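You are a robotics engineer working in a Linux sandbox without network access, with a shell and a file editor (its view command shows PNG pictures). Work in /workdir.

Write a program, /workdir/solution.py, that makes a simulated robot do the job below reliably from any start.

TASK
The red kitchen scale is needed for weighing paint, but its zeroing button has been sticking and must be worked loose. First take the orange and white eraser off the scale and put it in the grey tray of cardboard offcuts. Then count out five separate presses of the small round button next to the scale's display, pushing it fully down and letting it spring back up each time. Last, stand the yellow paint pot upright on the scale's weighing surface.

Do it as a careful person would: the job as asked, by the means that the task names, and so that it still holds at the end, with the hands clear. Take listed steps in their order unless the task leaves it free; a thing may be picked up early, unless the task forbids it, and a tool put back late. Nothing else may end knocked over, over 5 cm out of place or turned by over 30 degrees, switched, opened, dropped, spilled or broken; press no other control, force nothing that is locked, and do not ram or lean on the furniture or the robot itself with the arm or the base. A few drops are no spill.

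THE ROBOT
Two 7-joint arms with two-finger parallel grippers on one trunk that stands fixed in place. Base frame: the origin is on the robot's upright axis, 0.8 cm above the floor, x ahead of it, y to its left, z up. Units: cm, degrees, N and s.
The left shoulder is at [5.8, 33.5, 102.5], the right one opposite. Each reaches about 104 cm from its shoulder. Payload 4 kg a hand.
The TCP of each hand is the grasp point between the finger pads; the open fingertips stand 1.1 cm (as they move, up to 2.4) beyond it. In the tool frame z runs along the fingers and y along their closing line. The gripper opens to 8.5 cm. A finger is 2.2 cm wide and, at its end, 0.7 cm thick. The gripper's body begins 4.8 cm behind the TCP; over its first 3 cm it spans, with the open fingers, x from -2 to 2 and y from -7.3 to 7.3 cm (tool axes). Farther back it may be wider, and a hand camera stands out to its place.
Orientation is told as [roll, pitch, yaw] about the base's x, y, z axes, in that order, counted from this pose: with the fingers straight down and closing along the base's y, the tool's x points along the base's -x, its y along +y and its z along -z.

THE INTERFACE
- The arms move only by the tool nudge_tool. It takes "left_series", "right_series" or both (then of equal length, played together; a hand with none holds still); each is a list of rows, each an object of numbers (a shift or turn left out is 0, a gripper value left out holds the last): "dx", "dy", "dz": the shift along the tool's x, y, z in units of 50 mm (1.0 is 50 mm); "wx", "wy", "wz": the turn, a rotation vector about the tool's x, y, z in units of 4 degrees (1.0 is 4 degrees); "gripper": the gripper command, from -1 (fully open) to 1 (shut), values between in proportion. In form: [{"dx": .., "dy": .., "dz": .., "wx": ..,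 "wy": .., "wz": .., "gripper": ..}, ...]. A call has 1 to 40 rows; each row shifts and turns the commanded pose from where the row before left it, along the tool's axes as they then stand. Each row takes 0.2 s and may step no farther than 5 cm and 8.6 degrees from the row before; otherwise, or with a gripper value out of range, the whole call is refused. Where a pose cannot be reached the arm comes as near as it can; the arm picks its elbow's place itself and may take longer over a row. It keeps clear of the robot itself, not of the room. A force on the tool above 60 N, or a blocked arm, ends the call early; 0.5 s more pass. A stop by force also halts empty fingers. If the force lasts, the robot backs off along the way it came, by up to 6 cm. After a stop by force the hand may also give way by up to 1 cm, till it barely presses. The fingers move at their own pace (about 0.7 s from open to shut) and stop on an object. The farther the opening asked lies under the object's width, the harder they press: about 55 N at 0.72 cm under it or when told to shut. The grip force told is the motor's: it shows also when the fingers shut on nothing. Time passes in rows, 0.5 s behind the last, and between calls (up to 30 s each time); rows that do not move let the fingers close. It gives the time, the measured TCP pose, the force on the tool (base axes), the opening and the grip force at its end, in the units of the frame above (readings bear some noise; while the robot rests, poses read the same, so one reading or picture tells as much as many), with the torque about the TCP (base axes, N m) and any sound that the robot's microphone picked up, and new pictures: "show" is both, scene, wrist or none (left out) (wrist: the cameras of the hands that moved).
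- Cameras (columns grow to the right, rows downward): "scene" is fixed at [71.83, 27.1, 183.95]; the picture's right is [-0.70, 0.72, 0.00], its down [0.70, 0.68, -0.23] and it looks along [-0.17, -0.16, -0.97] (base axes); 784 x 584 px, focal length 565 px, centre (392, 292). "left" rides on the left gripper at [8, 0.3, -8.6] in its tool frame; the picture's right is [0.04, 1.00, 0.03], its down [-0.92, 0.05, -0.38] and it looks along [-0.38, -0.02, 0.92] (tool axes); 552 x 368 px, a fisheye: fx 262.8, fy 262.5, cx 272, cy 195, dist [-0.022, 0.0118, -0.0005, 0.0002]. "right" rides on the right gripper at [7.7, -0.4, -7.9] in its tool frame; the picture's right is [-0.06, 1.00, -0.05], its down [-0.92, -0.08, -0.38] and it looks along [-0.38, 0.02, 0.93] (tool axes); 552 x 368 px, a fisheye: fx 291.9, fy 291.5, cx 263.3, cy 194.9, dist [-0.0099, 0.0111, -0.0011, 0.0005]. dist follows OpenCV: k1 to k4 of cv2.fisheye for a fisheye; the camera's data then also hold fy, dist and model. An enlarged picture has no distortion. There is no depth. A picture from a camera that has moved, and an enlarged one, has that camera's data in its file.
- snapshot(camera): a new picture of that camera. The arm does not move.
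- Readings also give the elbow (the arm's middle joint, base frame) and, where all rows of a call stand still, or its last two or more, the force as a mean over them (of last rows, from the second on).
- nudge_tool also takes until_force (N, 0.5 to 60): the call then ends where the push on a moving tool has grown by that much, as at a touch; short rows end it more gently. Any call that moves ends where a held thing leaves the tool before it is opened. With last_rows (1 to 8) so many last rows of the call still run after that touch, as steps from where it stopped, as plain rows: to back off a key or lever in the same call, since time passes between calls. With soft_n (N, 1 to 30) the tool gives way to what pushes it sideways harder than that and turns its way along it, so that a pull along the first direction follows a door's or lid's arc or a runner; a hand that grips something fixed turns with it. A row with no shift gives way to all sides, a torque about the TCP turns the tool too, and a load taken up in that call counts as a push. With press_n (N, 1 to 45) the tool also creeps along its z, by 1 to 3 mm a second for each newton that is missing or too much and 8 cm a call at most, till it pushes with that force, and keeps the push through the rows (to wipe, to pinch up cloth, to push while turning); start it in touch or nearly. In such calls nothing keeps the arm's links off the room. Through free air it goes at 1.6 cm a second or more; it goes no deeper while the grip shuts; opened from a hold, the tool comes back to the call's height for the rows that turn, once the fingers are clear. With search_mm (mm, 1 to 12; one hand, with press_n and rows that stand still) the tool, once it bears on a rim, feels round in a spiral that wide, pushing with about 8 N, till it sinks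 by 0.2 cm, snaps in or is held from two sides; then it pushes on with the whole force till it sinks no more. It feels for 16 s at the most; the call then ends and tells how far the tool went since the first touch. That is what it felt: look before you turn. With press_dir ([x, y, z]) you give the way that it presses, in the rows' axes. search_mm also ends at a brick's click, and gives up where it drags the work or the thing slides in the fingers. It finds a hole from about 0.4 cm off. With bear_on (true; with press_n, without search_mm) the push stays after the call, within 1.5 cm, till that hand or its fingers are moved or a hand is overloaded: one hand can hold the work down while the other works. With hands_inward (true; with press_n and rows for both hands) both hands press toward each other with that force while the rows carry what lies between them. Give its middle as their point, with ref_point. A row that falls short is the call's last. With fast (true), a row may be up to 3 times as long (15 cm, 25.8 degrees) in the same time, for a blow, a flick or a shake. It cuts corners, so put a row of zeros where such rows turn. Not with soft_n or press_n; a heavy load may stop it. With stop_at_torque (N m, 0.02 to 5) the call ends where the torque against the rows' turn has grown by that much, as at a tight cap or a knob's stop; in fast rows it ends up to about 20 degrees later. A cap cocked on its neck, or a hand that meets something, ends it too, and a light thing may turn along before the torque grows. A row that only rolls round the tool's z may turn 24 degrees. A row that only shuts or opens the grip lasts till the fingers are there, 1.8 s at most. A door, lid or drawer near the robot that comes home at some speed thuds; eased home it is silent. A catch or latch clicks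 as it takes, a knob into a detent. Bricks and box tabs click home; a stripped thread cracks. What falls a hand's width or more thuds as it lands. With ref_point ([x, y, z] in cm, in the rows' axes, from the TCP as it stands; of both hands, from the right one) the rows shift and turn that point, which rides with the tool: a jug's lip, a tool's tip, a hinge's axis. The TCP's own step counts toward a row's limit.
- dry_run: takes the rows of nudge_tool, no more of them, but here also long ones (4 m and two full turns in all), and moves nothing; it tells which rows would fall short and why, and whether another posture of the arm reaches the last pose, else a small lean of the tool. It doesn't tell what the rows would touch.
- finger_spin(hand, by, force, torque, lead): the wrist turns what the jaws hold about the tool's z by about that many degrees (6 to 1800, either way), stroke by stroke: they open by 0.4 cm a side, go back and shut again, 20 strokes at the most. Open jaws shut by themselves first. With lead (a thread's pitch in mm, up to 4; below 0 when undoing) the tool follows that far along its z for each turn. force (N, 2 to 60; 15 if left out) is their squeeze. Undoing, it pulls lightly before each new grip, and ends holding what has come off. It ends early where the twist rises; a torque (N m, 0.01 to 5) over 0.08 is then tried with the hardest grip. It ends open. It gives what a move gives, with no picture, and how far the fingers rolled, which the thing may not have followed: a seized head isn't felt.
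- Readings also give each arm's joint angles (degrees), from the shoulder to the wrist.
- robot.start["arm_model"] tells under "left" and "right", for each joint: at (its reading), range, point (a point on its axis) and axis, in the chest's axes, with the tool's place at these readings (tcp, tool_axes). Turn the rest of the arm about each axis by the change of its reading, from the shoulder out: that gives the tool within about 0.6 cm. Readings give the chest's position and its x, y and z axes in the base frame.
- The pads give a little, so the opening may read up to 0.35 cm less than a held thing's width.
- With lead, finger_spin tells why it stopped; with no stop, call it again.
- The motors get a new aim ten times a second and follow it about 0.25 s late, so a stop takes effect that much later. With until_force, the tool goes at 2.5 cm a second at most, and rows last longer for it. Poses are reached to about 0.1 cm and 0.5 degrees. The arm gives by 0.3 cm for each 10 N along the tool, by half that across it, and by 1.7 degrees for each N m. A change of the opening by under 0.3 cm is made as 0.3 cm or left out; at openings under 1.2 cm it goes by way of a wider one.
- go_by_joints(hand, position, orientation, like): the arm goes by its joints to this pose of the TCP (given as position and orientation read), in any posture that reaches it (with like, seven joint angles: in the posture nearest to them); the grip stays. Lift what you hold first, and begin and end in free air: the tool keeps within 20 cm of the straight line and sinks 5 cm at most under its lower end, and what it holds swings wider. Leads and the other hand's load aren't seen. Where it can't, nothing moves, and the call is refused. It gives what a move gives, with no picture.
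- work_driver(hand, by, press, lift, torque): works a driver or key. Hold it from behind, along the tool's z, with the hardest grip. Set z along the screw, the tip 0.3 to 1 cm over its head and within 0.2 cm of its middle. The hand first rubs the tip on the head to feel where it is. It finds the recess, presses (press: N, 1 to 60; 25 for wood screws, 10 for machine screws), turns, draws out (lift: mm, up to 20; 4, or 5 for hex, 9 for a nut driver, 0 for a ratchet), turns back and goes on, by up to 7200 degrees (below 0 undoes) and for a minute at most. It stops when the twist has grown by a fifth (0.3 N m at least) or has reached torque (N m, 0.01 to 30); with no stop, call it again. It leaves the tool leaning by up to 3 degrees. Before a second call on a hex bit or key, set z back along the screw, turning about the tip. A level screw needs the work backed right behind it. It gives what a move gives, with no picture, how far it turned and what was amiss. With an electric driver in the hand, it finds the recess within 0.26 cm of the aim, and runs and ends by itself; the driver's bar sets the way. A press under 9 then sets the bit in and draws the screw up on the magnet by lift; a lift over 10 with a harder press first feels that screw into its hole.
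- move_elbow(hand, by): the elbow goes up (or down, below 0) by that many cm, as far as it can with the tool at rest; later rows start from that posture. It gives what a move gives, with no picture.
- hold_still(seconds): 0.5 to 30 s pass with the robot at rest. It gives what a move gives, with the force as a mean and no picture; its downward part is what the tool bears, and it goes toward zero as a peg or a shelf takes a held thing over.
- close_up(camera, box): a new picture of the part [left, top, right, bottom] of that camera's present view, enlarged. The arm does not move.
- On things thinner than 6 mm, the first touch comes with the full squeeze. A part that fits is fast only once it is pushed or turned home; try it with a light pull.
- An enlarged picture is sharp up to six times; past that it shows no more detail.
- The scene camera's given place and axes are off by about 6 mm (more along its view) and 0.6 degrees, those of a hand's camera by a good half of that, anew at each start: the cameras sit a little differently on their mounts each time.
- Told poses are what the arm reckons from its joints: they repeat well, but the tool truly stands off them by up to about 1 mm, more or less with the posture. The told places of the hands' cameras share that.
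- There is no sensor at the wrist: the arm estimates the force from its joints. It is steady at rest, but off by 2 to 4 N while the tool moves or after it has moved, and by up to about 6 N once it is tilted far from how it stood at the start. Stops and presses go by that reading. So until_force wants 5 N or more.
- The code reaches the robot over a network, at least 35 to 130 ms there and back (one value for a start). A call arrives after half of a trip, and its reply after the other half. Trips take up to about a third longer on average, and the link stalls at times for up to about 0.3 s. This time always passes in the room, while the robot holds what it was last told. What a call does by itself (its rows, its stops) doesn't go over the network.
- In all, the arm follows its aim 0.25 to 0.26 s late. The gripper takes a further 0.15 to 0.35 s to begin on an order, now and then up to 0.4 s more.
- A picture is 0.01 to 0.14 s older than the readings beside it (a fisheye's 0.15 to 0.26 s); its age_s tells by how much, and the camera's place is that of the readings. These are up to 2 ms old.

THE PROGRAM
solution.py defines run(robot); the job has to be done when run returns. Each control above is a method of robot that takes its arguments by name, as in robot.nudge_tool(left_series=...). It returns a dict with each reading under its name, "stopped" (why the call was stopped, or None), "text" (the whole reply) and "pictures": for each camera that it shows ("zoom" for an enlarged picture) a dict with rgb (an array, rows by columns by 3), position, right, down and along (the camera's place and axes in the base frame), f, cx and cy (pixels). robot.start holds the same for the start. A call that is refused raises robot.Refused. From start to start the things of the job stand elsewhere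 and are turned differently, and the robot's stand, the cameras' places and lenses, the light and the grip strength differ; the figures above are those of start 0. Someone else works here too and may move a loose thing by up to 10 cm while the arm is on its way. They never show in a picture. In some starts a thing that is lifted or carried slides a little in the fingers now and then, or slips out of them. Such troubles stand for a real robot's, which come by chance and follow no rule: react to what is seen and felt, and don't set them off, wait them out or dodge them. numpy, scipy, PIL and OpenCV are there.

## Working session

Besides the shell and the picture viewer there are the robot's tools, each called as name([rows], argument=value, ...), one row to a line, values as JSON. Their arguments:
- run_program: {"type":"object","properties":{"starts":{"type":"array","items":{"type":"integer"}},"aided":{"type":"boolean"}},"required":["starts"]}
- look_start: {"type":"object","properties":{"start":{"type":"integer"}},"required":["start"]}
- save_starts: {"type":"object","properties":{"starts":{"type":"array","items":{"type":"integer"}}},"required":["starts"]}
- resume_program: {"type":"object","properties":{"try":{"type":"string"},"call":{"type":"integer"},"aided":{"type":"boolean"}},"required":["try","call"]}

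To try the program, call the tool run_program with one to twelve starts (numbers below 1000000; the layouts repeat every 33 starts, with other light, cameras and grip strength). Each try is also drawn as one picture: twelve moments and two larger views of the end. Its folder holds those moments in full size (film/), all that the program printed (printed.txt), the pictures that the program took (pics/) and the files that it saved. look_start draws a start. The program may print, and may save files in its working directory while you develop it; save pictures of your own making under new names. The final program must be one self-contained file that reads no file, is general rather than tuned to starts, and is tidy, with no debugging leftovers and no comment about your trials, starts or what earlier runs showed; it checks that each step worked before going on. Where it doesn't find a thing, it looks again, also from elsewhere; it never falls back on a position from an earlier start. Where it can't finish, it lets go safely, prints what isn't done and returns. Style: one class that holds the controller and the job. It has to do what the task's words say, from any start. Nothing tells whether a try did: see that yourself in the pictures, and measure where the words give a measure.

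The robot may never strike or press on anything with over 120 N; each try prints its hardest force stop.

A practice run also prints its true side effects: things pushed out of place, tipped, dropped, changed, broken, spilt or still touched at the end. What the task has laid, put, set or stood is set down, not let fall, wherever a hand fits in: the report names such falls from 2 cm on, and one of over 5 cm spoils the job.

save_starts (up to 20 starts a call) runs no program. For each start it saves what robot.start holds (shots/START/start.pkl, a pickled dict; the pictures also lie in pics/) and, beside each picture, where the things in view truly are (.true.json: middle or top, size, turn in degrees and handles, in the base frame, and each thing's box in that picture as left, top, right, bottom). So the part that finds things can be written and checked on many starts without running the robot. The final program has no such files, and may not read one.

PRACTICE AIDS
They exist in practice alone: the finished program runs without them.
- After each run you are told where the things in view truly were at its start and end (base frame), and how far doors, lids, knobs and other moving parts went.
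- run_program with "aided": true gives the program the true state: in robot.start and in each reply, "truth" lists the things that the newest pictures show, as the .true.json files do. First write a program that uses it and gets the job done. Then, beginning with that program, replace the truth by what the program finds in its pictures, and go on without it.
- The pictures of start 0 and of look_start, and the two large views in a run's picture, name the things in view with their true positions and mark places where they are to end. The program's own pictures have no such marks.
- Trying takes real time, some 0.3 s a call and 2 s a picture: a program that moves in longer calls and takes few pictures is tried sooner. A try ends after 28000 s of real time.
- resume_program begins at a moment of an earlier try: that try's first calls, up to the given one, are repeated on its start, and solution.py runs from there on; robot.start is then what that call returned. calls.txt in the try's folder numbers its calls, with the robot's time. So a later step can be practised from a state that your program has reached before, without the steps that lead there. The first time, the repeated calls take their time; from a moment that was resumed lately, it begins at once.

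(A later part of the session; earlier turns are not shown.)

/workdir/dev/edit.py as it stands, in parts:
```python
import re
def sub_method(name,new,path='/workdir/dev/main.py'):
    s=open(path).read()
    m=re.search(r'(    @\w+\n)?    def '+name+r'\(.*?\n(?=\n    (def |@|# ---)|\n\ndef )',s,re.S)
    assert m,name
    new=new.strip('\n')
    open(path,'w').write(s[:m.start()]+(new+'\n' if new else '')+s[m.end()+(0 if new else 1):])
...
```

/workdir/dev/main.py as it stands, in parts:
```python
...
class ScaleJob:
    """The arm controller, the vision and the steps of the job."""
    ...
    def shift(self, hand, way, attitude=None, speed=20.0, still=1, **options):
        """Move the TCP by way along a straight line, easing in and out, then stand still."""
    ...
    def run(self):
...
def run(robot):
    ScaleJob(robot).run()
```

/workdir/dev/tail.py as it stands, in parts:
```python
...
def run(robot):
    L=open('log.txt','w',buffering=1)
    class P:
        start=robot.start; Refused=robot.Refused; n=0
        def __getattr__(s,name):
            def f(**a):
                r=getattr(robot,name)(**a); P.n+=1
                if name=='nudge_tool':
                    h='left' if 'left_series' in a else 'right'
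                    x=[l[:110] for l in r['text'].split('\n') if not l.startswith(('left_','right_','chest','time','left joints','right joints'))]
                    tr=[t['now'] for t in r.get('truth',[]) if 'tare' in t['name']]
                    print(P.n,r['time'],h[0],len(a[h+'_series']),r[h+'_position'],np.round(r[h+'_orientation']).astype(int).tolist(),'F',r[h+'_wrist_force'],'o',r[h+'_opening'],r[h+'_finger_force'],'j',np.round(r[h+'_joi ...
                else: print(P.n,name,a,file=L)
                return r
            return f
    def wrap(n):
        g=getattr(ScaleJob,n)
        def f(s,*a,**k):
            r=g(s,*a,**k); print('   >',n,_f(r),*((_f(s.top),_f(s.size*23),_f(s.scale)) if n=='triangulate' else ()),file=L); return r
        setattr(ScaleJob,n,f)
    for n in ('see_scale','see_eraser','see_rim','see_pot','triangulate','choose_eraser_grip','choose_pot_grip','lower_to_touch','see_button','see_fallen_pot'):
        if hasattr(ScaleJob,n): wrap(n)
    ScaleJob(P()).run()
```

```bash
cd /workdir; cat > dev/summ.py <<'E'
import sys,re,glob
for d in sorted(sum((glob.glob(f'runs/{a}*') for a in sys.argv[1:]),[])):
    L=open(d+'/log.txt').read().split('\n')
    sc=lambda n:' '.join((m.group(1)[1:] if (m:=re.search(r'score=([\d.]+)',l)) else '-') for l in L if '> '+n+' ' in l)
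    F=[float(m.group(1)) for l in L if (m:=re.search(r'F \[.*?, .*?, (.*?)\]',l))]
    odd=[l.split(' ')[0]+':'+l.split(']')[-1][:90] for l in L if ' F [' in l and l.split(']')[-1].strip() and 'as was asked' not in l and l.split(']')[-1].strip()!='heard: click']
    print(d[5:],'clicks',sum('click' in l for l in L),'Fmax',max(F),'touch',[l.split()[-1] for l in L if 'lower_to' in l],'S',sc('see_scale'),'E',sc('see_eraser'),'R',sc('see_rim'),'P',sc('see_pot'),*odd)
E
python3 dev/summ.py 006 | tr -d "'"; sed 's/, /,/g' runs/006_start5/log.txt | grep -A32 -B6 -m1 click | awk '{print $1,$5,$8,$14,$15}' | paste - -
cat > dev/pics.py <<'E'
import sys,glob,cv2,numpy as np
ims=[]
for a in sys.argv[1:]:
    d,idx=a.split(':'); fs=[f for f in sorted(glob.glob(f'runs/{d}/pics/*.png')) if '/000_' not in f]
    for i in idx.split(','):
        im=cv2.resize(cv2.imread(fs[int(i)]),(414,276),interpolation=cv2.INTER_AREA); cv2.putText(im,d[9:]+' '+fs[int(i)].split('/')[-1][:-4],(5,15),0,.5,(255,0,0),1); ims.append(im)
while len(ims)%4: ims.append(ims[0]*0)
cv2.imwrite('dev/w.png',np.vstack([np.hstack(ims[k:k+4]) for k in range(0,len(ims),4)]))
E
python3 dev/pics.py 006_start5:5,6,-4,-3 006_start1:5,6,-4,-3 006_start12:6,-7,-4,-1
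```

```text
006_start1 clicks 5 Fmax 17.4 touch [0.41, 0.03, 0.00] S .83 .53 .44 .87 .50 .86 E .41 .42 .37 .36 .37 R .73 .47 .46 .70 P .83 .79 .68 - .88
006_start12 clicks 5 Fmax 12.1 touch [0.96, 0.05, 0.13] S .82 - .45 .84 .83 - - .84 E .42 .36 .28 .27 .38 R .75 .51 .54 .73 P .86 .90 .89 .72 .88
006_start15 clicks 5 Fmax 14.5 touch [0.61, 0.16, 0.15] S .84 - - .83 .82 .83 - .62 .84 E .41 .33 .34 .36 .33 R .69 .62 .65 .75 P .84 .81 .78 .48 .85
006_start17 clicks 5 Fmax 23.3 touch [-0.42, -0.01, 0.10] S .83 .71 .46 .86 .70 .86 E .40 .30 .37 .36 - .31 R .71 .60 .62 .76 P .84 .84 .82 .51 .87
006_start32 clicks 5 Fmax 20.5 touch [0.41, 0.30, 0.03] S .77 .49 .59 .82 .48 .81 E .42 .40 .40 .33 .36 R .72 .64 .60 .72 P .81 .87 .83 .53 .89
006_start5 clicks 5 Fmax 19.4 touch [0.22, 0.04, -0.02] S .82 .54 .77 .86 .87 - .56 .82 E .41 .45 .43 .38 .41 R .72 .64 .73 P .80 .83 .77 .48 .86 .81 .82 .47 .86 74: stopped in row 14 (right hand): the held thing left the tool; the commanded pose is now t
32 [58.77,-3.82,99.46] [-1.6,-0.1,-0.2]  	33 [53.24,-9.16,91.68] [-0.3,-0.4,1.6]  
34 [53.25,-9.14,86.5] [-0.3,-0.3,0.2]  	35    
36 [53.27,-9.06,82.88] [-0.6,-0.9,1.4]  	37 [53.3,-9.02,82.05] [-1.4,-0.2,2.7]  
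38 [53.29,-9.05,81.99] [-1.4,0.1,4.5] heard: click	39 [53.31,-9.02,81.89] [-2.9,-0.6,7.9]  
40 [53.3,-9.02,81.88] [-3.5,-2.1,11.0]  	41 [53.3,-9.02,81.88] [-3.1,-2.4,14.1]  
42 [53.32,-9.01,82.86] [-1.4,0.2,-2.1]  	43 [53.37,-9.11,82.97] [-1.0,0.7,-1.3]  
44 [53.27,-9.07,81.88] [-3.6,-1.3,8.1] heard: click	45 [53.27,-9.07,81.87] [-4.6,-1.9,11.2]  
46 [53.26,-9.07,81.87] [-4.3,-1.8,14.2]  	47 [53.34,-9.08,82.91] [-0.3,0.2,-1.7]  
48 [53.34,-9.08,82.91] [-0.3,0.2,-1.8]  	49 [53.36,-9.03,81.88] [-0.7,-0.5,6.0] heard: click
50 [53.35,-9.03,81.87] [-1.8,-1.0,9.5]  	51 [53.35,-9.03,81.86] [-3.4,-1.9,14.7]  
52 [53.37,-9.04,82.9] [-2.1,0.2,-1.5]  	53 [53.3,-9.07,82.86] [-2.7,0.3,-1.4]  
54 [53.28,-9.05,81.88] [-4.9,-2.6,12.7] heard: click	55 [53.27,-9.06,81.87] [-4.7,-2.6,15.6]  
56 [53.28,-9.06,81.87] [-6.2,-2.2,19.0]  	57 [53.33,-9.08,82.89] [0.2,0.1,-2.7]  
58 [53.33,-9.08,82.89] [0.3,0.1,-2.6]  	59 [53.31,-9.06,81.89] [-4.1,-2.5,11.1] heard: click
60 [53.3,-9.06,81.89] [-3.6,-2.4,14.5]  	61 [53.3,-9.06,81.88] [-3.6,-2.7,19.4]  
62 [53.3,-9.05,82.88] [-1.1,-0.9,-2.0]  	63 [53.38,-9.09,91.67] [-1.4,0.7,-2.8]  
64 [53.39,-9.11,91.65] [-1.2,0.5,-2.5]  	> width=5.96   
65 [58.28,-28.19,91.59] [-1.7,1.1,-0.5]  	66 [58.15,-28.21,89.69] [-1.6,-1.1,-1.2]  
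67    	> score=0.83   
68 [58.32,-27.14,86.45] [-2.3,0.8,-0.9]  	
```

View /workdir/dev/w.png

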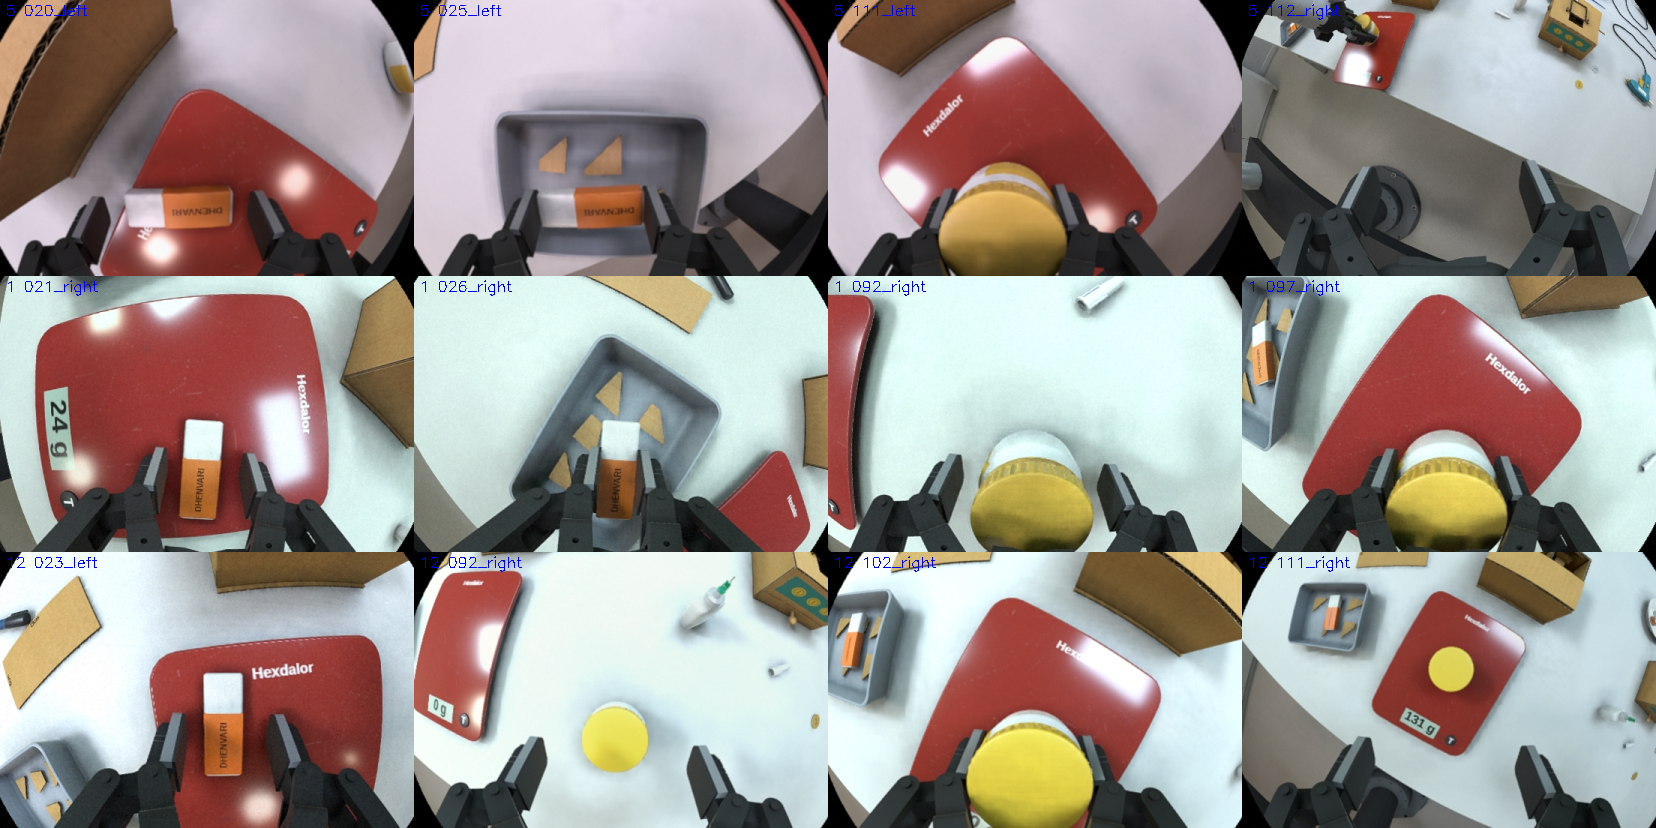

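```bash
cd /workdir; cat > dev/log.sh <<'E'
# usage: log.sh run from to
sed 's/, /,/g; s/stopped in row/STOP/; s/the force on the tool changed by as much as was asked.*/force/' runs/$1/log.txt | awk -v a=$2 -v b=$3 '{if ($1+0>0) n=$1} n>=a && n<=b' | grep -v snapshot | cut -c1-200
E
sh dev/log.sh 006_start5 70 99; python3 dev/pics.py 006_start5:-9,-8,-7,-1 006_start15:1,2 006_start12:1,2
```

```text
70 113.7 r 14 [58.49,-27.05,81.03] [0,10,-174] F [-1.8,-1.1,-0.9] o 8.52 0.1 j [100,-17,33,15]
   > see_pot {xy=[58.8,-27.12] yaw=0 score=0.48 foot=77.60}
72 115.9 r 2 [58.46,-27.0,81.06] [0,10,-173] F [-0.6,-1.2,0.0] o 5.72 15.9 j [100,-17,33,15]
73 117.7 r 6 [58.44,-27.03,84.76] [0,10,-173] F [-1.2,-0.6,-2.1] o 5.72 15.8 j [98,-15,38,14]
74 121.3 r 18 [62.75,-6.56,87.18] [2,12,-155] F [-1.5,0.5,0.1] o 5.12 0.1 j [76,-10,49,7] STOP 14 (right hand): the held thing left the tool; the commanded pose is now the measured one
75 122.9 r 2 [62.69,-6.6,87.03] [2,12,-155] F [-2.0,0.0,-1.7] o 8.52 0.1 j [77,-11,49,7]
76 124.5 r 5 [62.75,-6.66,91.61] [2,12,-155] F [-1.4,0.1,-1.1] o 8.52 0.1 j [73,-10,55,6]
77 126.2 r 6 [60.08,-7.87,99.5] [0,12,-155] F [-0.8,0.8,-0.2] o 8.52 0.1 j [72,-9,64,7]
   > see_pot {xy=[62.0,-15.6] yaw=0 score=0.86 foot=77.60}
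   > see_scale {xy=[61.04,-1.71] yaw=9.27 length=22.26 width=17.25 fill=0.96 score=0.87}
   > choose_pot_grip {hand=left lean=20 width=5.96 release=3.50 cost=0.72}
79 129.5 r 12 [42.01,-33.5,111.9] [0,35,-155] F [-1.6,0.3,-0.1] o 8.52 0.1 j [115,-16,52,44]
80 133.5 l 17 [61.99,-15.56,91.48] [0,20,129] F [0.0,0.5,-0.5] o 8.52 0.0 j [52,-36,62,29]
81 134.4 l 2 [61.98,-15.6,90.12] [0,20,129] F [-0.1,1.0,-0.7] o 8.52 0.0 j [55,-37,59,30]
   > see_pot {xy=[62.36,-16.44] yaw=0 score=0.81 foot=77.60}
83 136.2 l 5 [62.39,-16.46,86.45] [0,20,138] F [1.2,0.7,-0.5] o 8.52 0.1 j [55,-37,55,19]
   > see_pot {xy=[62.48,-16.4] yaw=0 score=0.82 foot=77.60}
85 139.7 l 14 [62.45,-16.36,80.97] [0,20,138] F [1.7,-0.1,1.3] o 8.52 0.0 j [58,-41,50,22]
   > see_pot {xy=[62.6,-16.52] yaw=0 score=0.47 foot=77.60}
87 141.9 l 2 [62.43,-16.39,81.0] [0,20,138] F [1.7,-0.3,0.8] o 5.76 15.8 j [58,-41,50,22]
88 143.7 l 6 [62.46,-16.38,84.82] [0,20,138] F [0.6,0.1,-0.1] o 5.76 15.9 j [56,-38,54,20]
89 146.7 l 12 [62.43,-1.47,84.87] [0,20,148] F [0.2,-0.2,-1.5] o 5.76 15.9 j [81,-41,41,30]
   > see_scale None
   > see_scale {xy=[61.45,-2.29] yaw=9.06 length=22.94 width=17.69 fill=0.51 score=0.56}
93 148.3 l 4 [62.5,-1.51,84.05] [0,20,148] F [0.7,-0.1,-0.3] o 5.76 16.1 j [81,-41,40,30]
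94 151.3 l 20 [62.51,-1.54,82.83] [0,20,148] F [1.6,-0.2,0.8] o 5.76 15.7 j [82,-42,39,31] STOP 12 (left hand): force
   > lower_to_touch -0.02
95 152.9 l 2 [62.51,-1.54,82.83] [0,20,148] F [1.8,-0.5,0.2] o 8.52 0.1 j [82,-42,39,31]
96 154.9 l 7 [62.45,-1.49,91.6] [0,20,148] F [1.1,0.1,-1.5] o 8.52 0.1 j [77,-36,50,25]
97 156.7 l 6 [59.91,0.05,99.47] [0,12,148] F [1.8,0.1,0.3] o 8.52 0.1 j [64,-30,71,19]
   > see_pot {xy=[62.6,-1.4] yaw=0 score=0.86 foot=79.45}
   > see_scale {xy=[61.42,-2.08] yaw=9.21 length=22.36 width=17.22 fill=0.96 score=0.82}
99 160.0 l 13 [42.13,33.52,112.09] [0,35,155] F [1.8,0.7,-0.4] o 8.52 0.1 j [115,7,50,19]
```

View /workdir/dev/w.png

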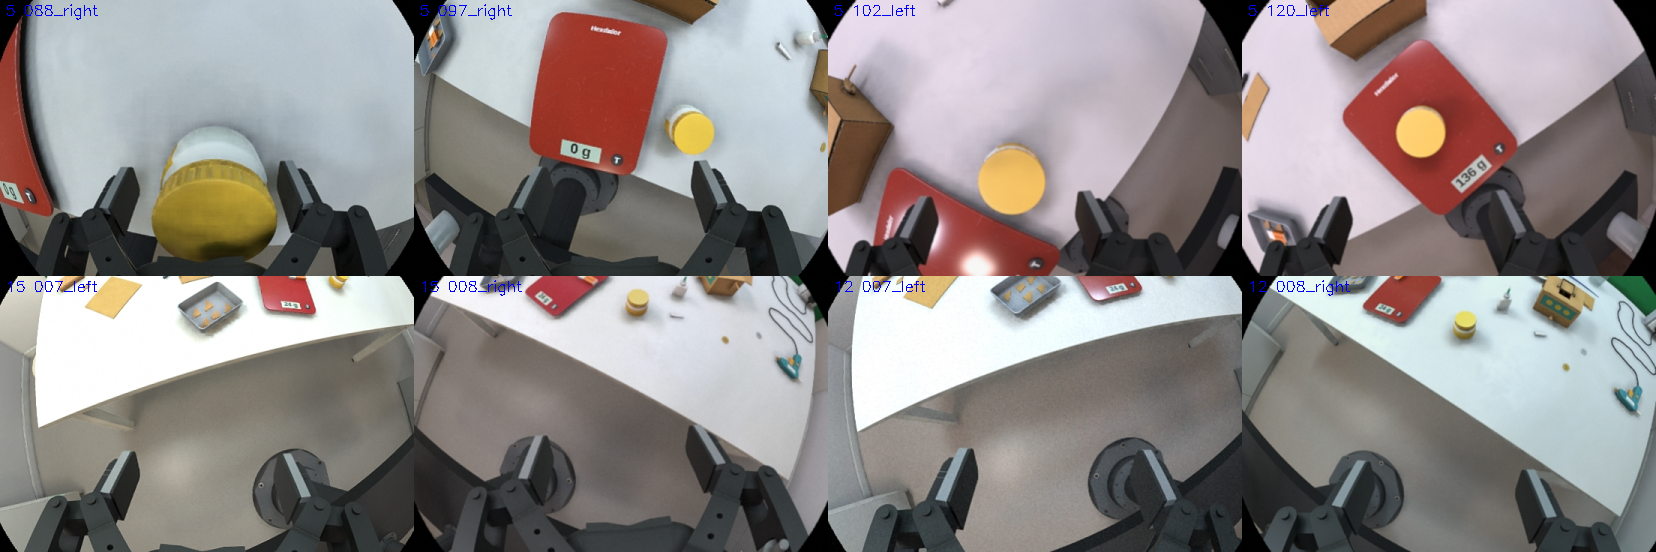

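```bash
cd /workdir; for s in 1 5 12 15 17 32; do echo -n "$s: "; grep -oE "^[0-9]+ [0-9.]+ [lr] .* o [0-9.]+ [0-9.]+" runs/006_start$s/log.txt | awk '$NF>3{k=$3 int($(NF-1)); if(!(k in S)){S[k]=1; printf "%s %s %s | ", $3,$(NF-1),$NF}}'; echo; done
python3 - <<'E'
s=open('/workdir/dev/main.py').read()+open('/workdir/dev/tail.py').read()
s=s.replace("    ScaleJob(P()).run()","""    j=ScaleJob.__new__(ScaleJob); j.robot=P(); j.state=dict(robot.start); j.parked=set(); j.clicks=0
    for k in range(8):
        r=j.shift('right',np.array([.6,3.,0]),speed=9.,still=0,show='wrist')
""")
open('/workdir/solution.py','w').write(s)
E
```

```text
1: r 2.35 51.0 | r 0.0 42.2 | r 6.12 40.1 | 
5: l 6.36 27.2 | r 0.0 21.9 | r 5.72 15.9 | l 5.76 15.8 | 
12: l 2.09 96.1 | r 0.0 76.1 | r 5.47 73.1 | 
15: l 5.76 35.0 | r 0.0 28.7 | r 5.37 28.8 | 
17: l 6.47 74.6 | r 0.0 60.7 | r 5.97 49.4 | 
32: l 2.31 29.5 | r 0.0 23.5 | r 5.97 20.6 | 
```

resume_program(try="006_start5", call=73)

```text
start 5: the program ran to its end; ended at 130 s after 8 calls; force stops 0; side effects: paint yellow tipped; scale was pushed out of place; paint yellow is still touched; picture: runs/007_start5/film.png
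truly, at the start (base frame, cm): eraser middle [69.7, -2.8, 80.1], turned 40.0 degrees; offcut tray top [62.1, 39.1, 78.0], turned -124.0 degrees; kitchen scale tare button middle [53.6, -9.7, 79.6], slid to -0.0 (shut 0.0, open 0.2); yellow paint pot middle [58.3, -27.6, 80.7], turned -100.0 degrees; kitchen scale pan top [63.2, -2.4, 79.5], turned -81.0 degrees; cardboard offcut middle [58.1, 37.0, 78.2], turned -125.0 degrees; kitchen scale middle [61.4, -2.7, 78.5], turned -81.0 degrees; yellow paint lid middle [58.3, -27.6, 83.5], turned -100.0 degrees; cardboard offcut middle [63.7, 37.8, 78.2], turned -121.0 degrees; offcut tray middle [62.1, 39.1, 79.7], turned -124.0 degrees; cardboard offcut middle [60.4, 40.5, 78.2], turned -133.0 degrees; cardboard offcut middle [66.0, 41.2, 78.2], turned -128.0 degrees; cardboard offcut middle [62.7, 43.9, 78.2], turned -135.0 degrees; cardboard strip middle [79.9, -5.1, 87.3], turned -88.0 degrees; open cardboard box middle [82.5, -5.1, 82.4], turned -90.0 degrees; cardboard top panel middle [87.0, 25.9, 77.8], turned -75.0 degrees
truly, at the end (base frame, cm): eraser middle [62.3, 39.6, 79.0], turned 60.0 degrees; offcut tray top [62.1, 39.1, 78.0], turned -124.0 degrees; kitchen scale tare button middle [53.2, -4.6, 79.6], slid to -0.0 (shut 0.0, open 0.2); yellow paint pot middle [64.3, -6.9, 82.1], turned -93.0 degrees; kitchen scale pan top [62.6, 3.1, 79.5], turned -79.0 degrees; yellow paint lid middle [64.4, -4.4, 83.4], turned -93.0 degrees; kitchen scale middle [60.8, 2.7, 78.5], turned -79.0 degrees; cardboard strip middle [79.9, -5.1, 87.3], turned -88.0 degrees; open cardboard box middle [82.5, -5.1, 82.4], turned -90.0 degrees; open box crank middle [84.6, -9.6, 81.5], turned to -0.0 degrees (shut 0.0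, open 360.0); cardboard paddle middle [86.5, -8.2, 84.5], slid to -0.01 (shut -0.6, open 0.1); glue tip cap middle [82.6, -29.6, 78.1], turned 83.0 degrees; cardboard offcut middle [58.2, 37.1, 78.2], turned -125.0 degrees; instant glue bottle middle [88.4, -33.0, 82.9], turned -23.0 degrees; cardboard top panel middle [87.0, 25.9, 77.8], turned -75.0 degrees; cardboard offcut middle [60.4, 40.5, 78.2], turned -134.0 degrees
truly, parts that move: kitchen scale tare button slides from 0 (shut) to 2 (open) mm: -0 at the start, -0 to 2.1 on the way, -0 at the end; cardboard paddle slides from -6 (shut) to 1 (open) mm: -0.1 at the start, -0.1 to -0.1 on the way, -0.1 at the end; open box crank turns from 0 (shut) to 360 (open) degrees: -0 at the start, -0 to -0 on the way, -0 at the end; coin bank drawer slides from 0 (shut) to 84 (open) mm: 0 at the start, 0 to 0 on the way, 0 at the end
```

```bash
cd /workdir; cp dev/main.py solution.py; sh dev/log.sh 007_start5 0 99; python3 dev/pics.py 007_start5:-8,-7,-6,-5,-4,-3,-2,-1
```

```text
1 119.1 r 4 [59.08,-24.01,84.75] [0,10,-173] F [-1.1,-1.8,-1.8] o 5.72 16.1 j [96,-16,40,11]
2 120.5 r 4 [59.74,-21.04,84.82] [0,10,-173] F [-1.7,-1.2,-1.7] o 5.72 16.0 j [93,-16,41,7]
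3 122.3 r 4 [60.39,-18.04,84.83] [0,10,-173] F [-1.8,0.7,-1.6] o 5.36 15.2 j [90,-16,43,4]
4 123.7 r 4 [61.01,-15.06,84.84] [0,10,-173] F [-2.3,-2.1,2.0] o 5.36 15.7 j [87,-15,44,0]
5 125.1 r 4 [61.84,-12.96,85.02] [1,10,-173] F [-0.5,-13.3,4.8] o 5.4 15.7 j [83,-14,47,-4]
6 126.5 r 4 [62.45,-9.94,85.2] [1,10,-173] F [-0.2,-12.3,5.7] o 5.44 16.2 j [78,-14,50,-7]
7 128.5 r 4 [63.15,-6.86,85.85] [2,10,-174] F [-1.5,-0.9,1.2] o 5.2 1.0 j [73,-13,53,-11] STOP 4 (right hand): the held thing left the tool; the commanded pose is now the measured one
8 129.9 r 4 [64.07,-3.88,87.0] [2,11,-174] F [-1.9,-4.2,14.4] o 5.36 4.8 j [67,-13,57,-14]
```

View /workdir/dev/w.png

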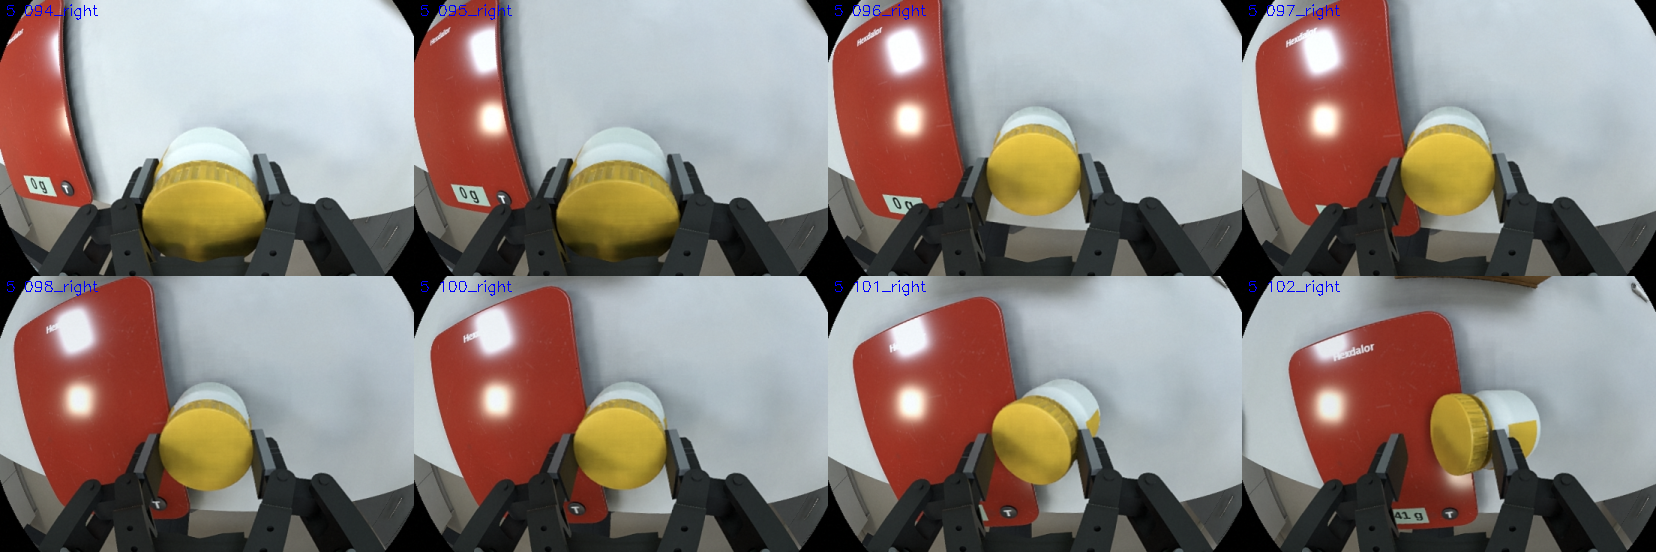

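```bash
cd /workdir && wc -l dev/main.py && sed -n 1,420p dev/main.py
```

```text
801 dev/main.py
"""Clear the kitchen scale, press its zeroing button five times and stand the paint pot on it.

Lengths are in cm, angles in degrees, forces in N, places in the base frame.
"""
from itertools import product
from types import SimpleNamespace

import cv2
import numpy as np
from scipy.spatial.transform import Rotation


class ScaleJob:
    """The arm controller, the vision and the steps of the job."""

    HANDS = ("left", "right")
    DOWN = np.diag([-1.0, 1.0, -1.0])
    UP = np.array([0.0, 0.0, 1.0])
    OPEN = 8.5
    PRESSES = 5
    HARDEST_PRESS = 48.0
    AWKWARD = 40.0

    # Nominal shapes. They are multiplied by self.size, which is measured on the scale.
    SCALE = np.array([23.0, 17.8, 1.9])
    BUTTON_OFFSET = np.array([-9.0, -5.75])
    BUTTON_RADIUS = 0.95
    BUTTON_HEIGHT = 0.27
    PAN_OFFSET = np.array([1.5, 0.0])
    ERASER = np.array([6.5, 2.3, 1.2])
    SLEEVE_LENGTH = 3.8
    TRAY = np.array([15.7, 11.5, 4.2])
    TRAY_FLOOR = 0.4
    POT = np.array([6.1, 6.1, 6.65])
    LID_RADIUS = 2.75

    def __init__(self, robot):
        self.robot = robot
        self.state = dict(robot.start)
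        self.arms = {hand: self.measure_arm(hand) for hand in self.HANDS}
        self.rest_height = max(self.pose(hand)[0][2] for hand in self.HANDS)
        self.parked = set()
        self.size = 1.0
        self.top = self.rest_height - 30.0
        self.scale = self.tray = self.pot = self.grip = self.last_picture = None
        self.clicks = self.presses = 0

    # ------------------------------------------------------------------ geometry

    @staticmethod
    def axes(yaw):
        """The two level axes, as columns, of something turned by yaw."""
        cos, sin = np.cos(np.radians(yaw)), np.sin(np.radians(yaw))
        return np.array([[cos, -sin], [sin, cos]])

    def outside(self, thing, shape, points):
        """How far points lie outside a thing's rectangular outline; negative inside."""
        local = (np.asarray(points)[..., :2] - thing.xy) @ self.axes(thing.yaw)
        return np.max(np.abs(local) - shape[:2] * self.size / 2, axis=-1)

    def on_scale(self, offset, height=0.0):
        xy = self.scale.xy + self.axes(self.scale.yaw) @ offset * self.size
        return np.array([*xy, self.top + height])

    @property
    def table(self):
        return self.top - self.SCALE[2] * self.size

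    @property
    def rim(self):
        return self.table + self.TRAY[2] * self.size

    # ------------------------------------------------------------------ arms

    def measure_arm(self, hand):
        model = self.robot.start["arm_model"][hand]
        shoulder, elbow, wrist = np.array(model["point"])[[1, 3, 5]]
        along = np.dot(model["axis"][6], self.pose(hand)[1][:, 2])
        return SimpleNamespace(
            shoulder=shoulder + self.state["chest position"],
            reach=np.linalg.norm(elbow - shoulder) + np.linalg.norm(wrist - elbow) - 2.5,
            tool=np.linalg.norm(model["tcp"] - wrist),
            unwind=-np.sign(model["at"][6] * along))

    def pose(self, hand):
        turn = Rotation.from_euler("xyz", self.state[hand + "_orientation"], degrees=True)
        return np.array(self.state[hand + "_position"], float), turn.as_matrix() @ self.DOWN

    def attitude(self, heading, lean):
        """Tool axes with the camera toward heading and the fingers leaning out that way."""
        return Rotation.from_euler("yz", [lean, heading + 180], degrees=True).as_matrix() @ self.DOWN

    def bearing(self, hand, point):
        x, y = point[:2] - self.arms[hand].shoulder[:2]
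        return np.degrees(np.arctan2(y, x))

    def spare_reach(self, hand, position, attitude):
        arm = self.arms[hand]
        return arm.reach - np.linalg.norm(position - arm.tool * attitude[:, 2] - arm.shoulder)

    def nearest_hand(self, point):
        return min(self.HANDS, key=lambda h: np.linalg.norm(point[:2] - self.arms[h].shoulder[:2]))

    @staticmethod
    def finger_length(opening):
        """How far the fingertips stand beyond the TCP; they swing forward as they shut."""
        return np.sqrt(5.7 ** 2 - (opening / 2 - 0.6) ** 2) - 3.3

    def tip_drop(self, attitude, opening):
        """How far the lowest fingertip edge lies under the TCP."""
        return self.finger_length(opening) * -attitude[2, 2] + 1.1 * abs(attitude[2, 0])

    def note(self, reply):
        self.state.update(reply)
        self.clicks += sum("click" in line for line in reply["text"].splitlines() if line.startswith("heard"))
        return reply

    def play(self, hand, rows, **options):
        self.parked.discard(hand)
        for first in range(0, len(rows), 40):
            reply = self.note(self.robot.nudge_tool(**{hand + "_series": rows[first:first + 40]}, **options))
            if reply["stopped"]:
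                break
        return reply

    def shift(self, hand, way, attitude=None, speed=20.0, still=1, **options):
        """Move the TCP by way along a straight line, easing in and out, then stand still."""
        start = self.pose(hand)[1]
        turn = np.zeros(3)
        if attitude is not None:
            turn = Rotation.from_matrix(start.T @ attitude).as_rotvec(degrees=True)
        count = int(max(np.linalg.norm(way) / (0.2 * speed), np.linalg.norm(turn) / 8.0))
        shares = np.array([0.35, 0.7] + [1.0] * (count - 1) + [0.7, 0.35] if count else [1.0])
        rows, done = [], 0.0
        for share in shares / shares.sum():
            tool = start @ Rotation.from_rotvec(turn * done, degrees=True).as_matrix()
            values = [*(tool.T @ way * share / 5.0), *(turn * share / 4.0)]
            rows.append(dict(zip(("dx", "dy", "dz", "wx", "wy", "wz"), map(float, values))))
            done += share
        return self.play(hand, rows + [{"dz": 0.0}] * still, **options)

    def move(self, hand, position, attitude=None, **options):
        return self.shift(hand, position - self.pose(hand)[0], attitude, **options)

    def rise(self, hand, height, **options):
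        missing = height - self.pose(hand)[0][2]
        if missing > 0.3:
            self.shift(hand, missing * self.UP, **options)

    def travel(self, hand, position, attitude):
        """Bring an empty hand to a pose in free air, passing over the things on the table."""
        if np.linalg.norm((position - self.pose(hand)[0])[:2]) > 4.0:
            clear = self.table + 14.0
            self.rise(hand, clear)
            if position[2] < clear:
                self.move(hand, np.array([*position[:2], clear]), attitude, still=0)
        for _ in range(3):
            self.move(hand, position, attitude)
            if np.linalg.norm(position - self.pose(hand)[0]) < 0.4:
                return True
        return False

    def park(self, *hands):
        """Draw hands back from the table, with their cameras facing its middle."""
        for hand in hands:
            if hand not in self.parked:
                side = self.arms[hand].shoulder[1]
                self.travel(hand, np.array([42.0, side, self.rest_height]),
                            self.attitude(-25.0 * np.sign(side), 35.0))
                self.parked.add(hand)

    def make_room(self, hand):
        self.park(*(other for other in self.HANDS if other != hand))

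    def set_opening(self, hand, opening):
        grip = float(np.clip(1.0 - 2.0 * opening / self.OPEN, -1.0, 1.0))
        self.play(hand, [{"gripper": grip}, {"dz": 0.0}])

    def opening(self, hand):
        return self.state[hand + "_opening"]

    def force(self, hand):
        return np.array(self.state[hand + "_wrist_force"], float)

    def lower_to_touch(self, hand, height):
        """Go down to a touch expected at this TCP height. Gives how much higher it came, or None."""
        for goal, speed in ((height + 1.2, 2.5), (height - 2.0, 0.9)):
            way = goal - self.pose(hand)[0][2]
            if way < -0.2 and self.shift(hand, way * self.UP, speed=speed, still=0, until_force=7.0)["stopped"]:
                return self.pose(hand)[0][2] - height
        return None

    # ------------------------------------------------------------------ pictures

    def picture(self, camera):
        self.last_picture = self.note(self.robot.snapshot(camera=camera))["pictures"][camera]
        return self.last_picture

    def look_at(self, hand, point, distance):
        """A picture of point from about that far above it, clear of the fingers."""
        self.make_room(hand)
        in_tool = np.array([8.0 - 0.31 * distance, 0.0, 0.95 * distance - 8.3])
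        for lean in range(12, 53, 5):
            attitude = self.attitude(self.bearing(hand, point), lean)
            position = point - attitude @ in_tool
            if self.spare_reach(hand, position, attitude) > 0:
                break
        position[2] = max(position[2], self.table + 14.0)
        self.travel(hand, position, attitude)
        return self.picture(hand)

    def viewpoints(self, near=None, hand=None):
        """Pictures from ever more places: over near, from the scene camera, along the table."""
        if near is not None:
            point = np.array([*near[:2], self.top])
            for aside in ((0, 0, 0), (-4, 7, 3), (-4, -7, 3)):
                yield self.look_at(hand or self.nearest_hand(point), point + aside, 30.0)
        self.park(*self.HANDS)
        yield self.picture("scene")
        for y in (-45.0, -25.0, -5.0, 15.0, 35.0, 55.0):
            point = np.array([65.0, y, self.top])
            yield self.look_at(self.nearest_hand(point), point, 38.0)

    def find(self, name, see, near=None, hand=None):
        for picture in self.viewpoints(near, hand):
            thing = see(picture)
            if thing:
                return thing
        raise RuntimeError(f"the {name} is not to be seen")

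    def top_view(self, picture, height, cell, centre=(68.0, 5.0), half=(38.0, 75.0)):
        """The picture redrawn as a map of the level plane at that height (columns x, rows y).

        Colours are scaled so that the table is white.
        """
        origin = np.subtract(centre, half)
        xs, ys = np.meshgrid(*(np.arange(0, 2 * h, cell, dtype=np.float32) for h in half))
        offset = np.array([*origin, height]) - picture["position"]
        x, y, z = (xs * a[0] + ys * a[1] + np.dot(offset, a)
                   for a in (picture["right"], picture["down"], picture["along"]))
        if picture.get("model") == "fisheye":
            radius = np.hypot(x, y) + 1e-6
            angle = np.minimum(np.arctan2(radius, z), 1.5)
            gain = angle * np.polyval([*picture["dist"][::-1], 1.0], angle ** 2) / radius
        else:
            gain = 1.0 / np.maximum(z, 1.0)
        columns = picture["cx"] + picture["f"] * x * gain
        rows = picture["cy"] + picture.get("fy", picture["f"]) * y * gain
        rgb = np.asarray(picture["rgb"], np.float32)
        rgb = cv2.remap(rgb / self.white(rgb), np.float32(columns), np.float32(rows), cv2.INTER_LINEAR)
        red, green, blue = cv2.split(rgb)
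        return SimpleNamespace(red=red, green=green, blue=blue, origin=origin, cell=cell)

    @staticmethod
    def white(rgb):
        pixels = rgb[::4, ::4].reshape(-1, 3)
        pale = pixels[pixels.min(1) >= 0.6 * pixels.max(1)]
        low, high = np.percentile(pale.sum(1), [65, 95], method="nearest")
        return np.maximum(np.median(pale[(pale.sum(1) >= low) & (pale.sum(1) <= high)], axis=0), 60)

    @staticmethod
    def blur(view, layer, sigma):
        return cv2.GaussianBlur(np.float32(layer), (0, 0), sigma / view.cell)

    @staticmethod
    def sample(view, layer, points):
        cells = np.round((points - view.origin) / view.cell).astype(int)
        cells = np.clip(cells, 0, np.array(layer.shape[::-1]) - 1)
        return layer[cells[..., 1], cells[..., 0]]

    @staticmethod
    def peak(view, layer):
        _, score, _, cell = cv2.minMaxLoc(layer)
        return SimpleNamespace(xy=view.origin + np.array(cell) * view.cell, yaw=0.0, score=score)

    @staticmethod
    def blobs(view, mask, grain):
        """The rectangles round a mask's patches, with gaps and specks under grain taken out."""
        width = int(grain / view.cell) | 1
        brush = cv2.getStructuringElement(cv2.MORPH_ELLIPSE, (width, width))
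        mask = cv2.morphologyEx(np.uint8(mask), cv2.MORPH_CLOSE, brush)
        mask = cv2.morphologyEx(mask, cv2.MORPH_OPEN, brush)
        found = []
        for outline in cv2.findContours(mask, cv2.RETR_EXTERNAL, cv2.CHAIN_APPROX_SIMPLE)[0]:
            centre, sides, yaw = cv2.minAreaRect(outline)
            found.append(SimpleNamespace(
                xy=view.origin + np.array(centre) * view.cell,
                yaw=yaw if sides[0] >= sides[1] else yaw - 90.0,
                length=(max(sides) + 0.5) * view.cell, width=(min(sides) + 0.5) * view.cell,
                fill=cv2.contourArea(outline) / max(sides[0] * sides[1], 1.0)))
        return found

    def fit_outline(self, view, layer, faint, half, corner, yaws=(0,), weight=1.0):
        """Where a rounded rectangle (or circle) best has the layer rising outward all round it."""
        slope_y, slope_x = np.gradient(self.blur(view, layer, max(0.7 * view.cell, 0.07)), view.cell)
        strength = np.hypot(slope_x, slope_y) + faint
        span = int((np.hypot(*half) + 0.5) / view.cell)
        grid = np.stack(np.meshgrid(*[np.arange(-span, span + 1) * view.cell] * 2), axis=-1)
        fits = []
        for yaw in yaws:
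            beyond = np.abs(grid @ self.axes(yaw)) - half + corner
            distance = np.linalg.norm(np.maximum(beyond, 0.0), axis=-1) - corner
            band = np.exp(-(distance / (0.06 + 0.04 * corner)) ** 2)
            out_y, out_x = np.gradient(distance, view.cell) * band / band.sum()
            score = cv2.filter2D(slope_x / strength, -1, out_x) + cv2.filter2D(slope_y / strength, -1, out_y)
            fits.append(self.peak(view, score * weight))
            fits[-1].yaw = yaw
        return max(fits, key=lambda fit: fit.score)

    # ------------------------------------------------------------------ the things

    def see_scale(self, picture):
        """The red rectangle, with its yaw pointing away from the end that has the button."""
        view = self.top_view(picture, self.top, 0.2)
        excess = view.red - view.green
        red = (excess > 0.3 * view.red) & (excess > 0.15) & (view.green - view.blue < 0.4 * excess)
        for blob in sorted(self.blobs(view, red, 1.0), key=lambda b: -b.length):
            shape = blob.length / blob.width * self.SCALE[1] / self.SCALE[0]
            known = self.scale is None or abs(blob.length / (self.SCALE[0] * self.size) - 1) < 0.07
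            if 14.0 < blob.length < 34.0 and abs(shape - 1) < 0.06 and blob.fill > 0.5 and known:
                size = blob.length / self.SCALE[0]
                offset = self.axes(blob.yaw) @ self.BUTTON_OFFSET * size
                ends = [self.best_button(picture, blob.xy + way * offset, size).score for way in (1, -1)]
                blob.yaw += 180.0 * np.argmax(ends)
                blob.score = max(ends)
                return blob
        return None

    def best_button(self, picture, near, size):
        view = self.top_view(picture, self.top + self.BUTTON_HEIGHT, 0.04, near[:2], (2.4, 2.4))
        radius = self.BUTTON_RADIUS * size
        return self.fit_outline(view, view.red, 0.15, (radius, radius), radius)

    def see_scale_and_button(self, picture):
        scale = self.see_scale(picture)
        return scale if scale and scale.score > 0.45 else None

    def see_eraser(self, picture, near=None):
        """The eraser, on the scale or off it, known by its orange sleeve."""
        window = (0.15,) if near is None else (0.08, near[:2], (14.0, 14.0))
        found = []
        for foot in (self.top, self.table):
            view = self.top_view(picture, foot + 0.7 * self.ERASER[2] * self.size, *window)
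            orange = self.blur(view, np.minimum(view.red - view.green, 1.5 * (view.green - view.blue)), 0.1)
            for level in (0.14, 0.18, 0.22, 0.27, 0.33):
                for blob in self.blobs(view, orange > level, 0.6):
                    misfit = (abs(blob.length / self.size - self.SLEEVE_LENGTH),
                              abs(blob.width / self.size - self.ERASER[1]))
                    over_scale = self.outside(self.scale, self.SCALE, blob.xy) < 0
                    if misfit[0] > 0.9 or misfit[1] > 1.2 or blob.fill < 0.75 or over_scale != (foot == self.top):
                        continue
                    colour = np.percentile(self.sample(view, orange, self.patch(blob, 0.0, 1.5, 0.6)), 70)
                    if colour > 0.18:
                        blob.score = colour - 0.06 * sum(misfit)
                        blob.foot = foot
                        found.append(self.add_white_end(view, blob))
        return max(found, key=lambda b: b.score, default=None)

    def patch(self, thing, along, half_length, half_width):
        """A grid of points on a rectangle that lies along a thing's axis."""
        grid = np.stack(np.meshgrid(np.linspace(-1, 1, 9), np.linspace(-1, 1, 5)), axis=-1)
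        local = (grid * [half_length, half_width] + [along, 0.0]) * self.size
        return thing.xy + local @ self.axes(thing.yaw).T

    def add_white_end(self, view, sleeve):
        """Go from the sleeve's middle to the eraser's: toward the end that is white and has edges."""
        pale = np.minimum(view.green, view.blue)
        ends = []
        for along in (3.1, -3.1):
            inner = self.sample(view, pale, self.patch(sleeve, along, 0.5, 0.6))
            beside = self.sample(view, pale, self.patch(sleeve, along, 0.5, 1.8)[[0, -1]])
            ends.append(np.percentile(inner, 30) - 0.7 * beside.mean())
        way = np.clip((ends[0] - ends[1]) / 0.15, -1.0, 1.0)
        sleeve.xy = sleeve.xy + way * self.size * self.axes(sleeve.yaw)[:, 0]
        return sleeve

    def see_tray(self, picture):
        """The tray: small cardboard pieces on grey, with a light rim round them."""
        view = self.top_view(picture, self.rim, 0.2)
        warm = view.red - view.blue
        card = (warm > 0.25 * view.red) & (view.green - view.blue > 0.3 * warm) & (view.red > 0.35)
        grey = (np.abs(warm) < 0.15) & (view.green > 0.2) & (view.green < 0.85)
        pieces = np.zeros_like(warm)
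        for blob in self.blobs(view, card, 0.5):
            if 1.0 < blob.width < 3.6 and blob.length < 5.5:
                column, row = np.round((blob.xy - view.origin) / view.cell).astype(int)
                pieces[row, column] = 1.0
        likely = self.blur(view, pieces, 3.0) * self.blur(view, grey, 3.0)
        for _ in range(3):
            spot = self.peak(view, likely)
            tray = self.see_rim(picture, spot.xy, 6.0) if spot.score > 1e-4 else None
            if tray:
                return tray
            column, row = (spot.xy - view.origin) / view.cell
            cv2.circle(likely, (int(column), int(row)), int(9.0 / view.cell), 0.0, -1)
        return None

    def see_rim(self, picture, near, within):
        """The edge from the tray's dark inner walls to its lighter rim, within that far of near."""
        view = self.top_view(picture, self.rim, 0.16, near, (within + 9.5,) * 2)
        light = np.log(view.green + view.blue + 0.3)
        half = (self.TRAY[:2] / 2 - 0.4) * self.size
        rough = self.fit_outline(view, light, 0.25, half, 1.0, range(-90, 90, 3))
        yaws = rough.yaw + np.arange(-3, 4)
        best = max((self.fit_outline(view, light, 0.25, half * grow, 1.0, yaws) for grow in (0.97, 1.0, 1.03)),
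                   key=lambda fit: fit.score)
        return best if best.score > 0.3 else None

    def see_pot(self, picture, near=None):
        """The upright pot, on the scale or off it, known by its round yellow lid."""
        window = (0.2,) if near is None else (0.08, near[:2], (15.0, 15.0))
        radius = self.LID_RADIUS * self.size
        found = []
        for foot in (self.top, self.table):
            view = self.top_view(picture, foot + self.POT[2] * self.size, *window)
            yellow = np.clip(np.minimum(2 * view.green - view.red, view.red) - view.blue, 0.0, None)
            filled = np.clip(self.blur(view, yellow, 0.4 * radius) / 0.18, 0.0, 1.0)
            pot = self.fit_outline(view, -yellow, 0.08, (radius, radius), radius, weight=filled)
            pot.foot = foot
            if pot.score > 0.4 and (self.outside(self.scale, self.SCALE, pot.xy) < 0) == (foot == self.top):
```

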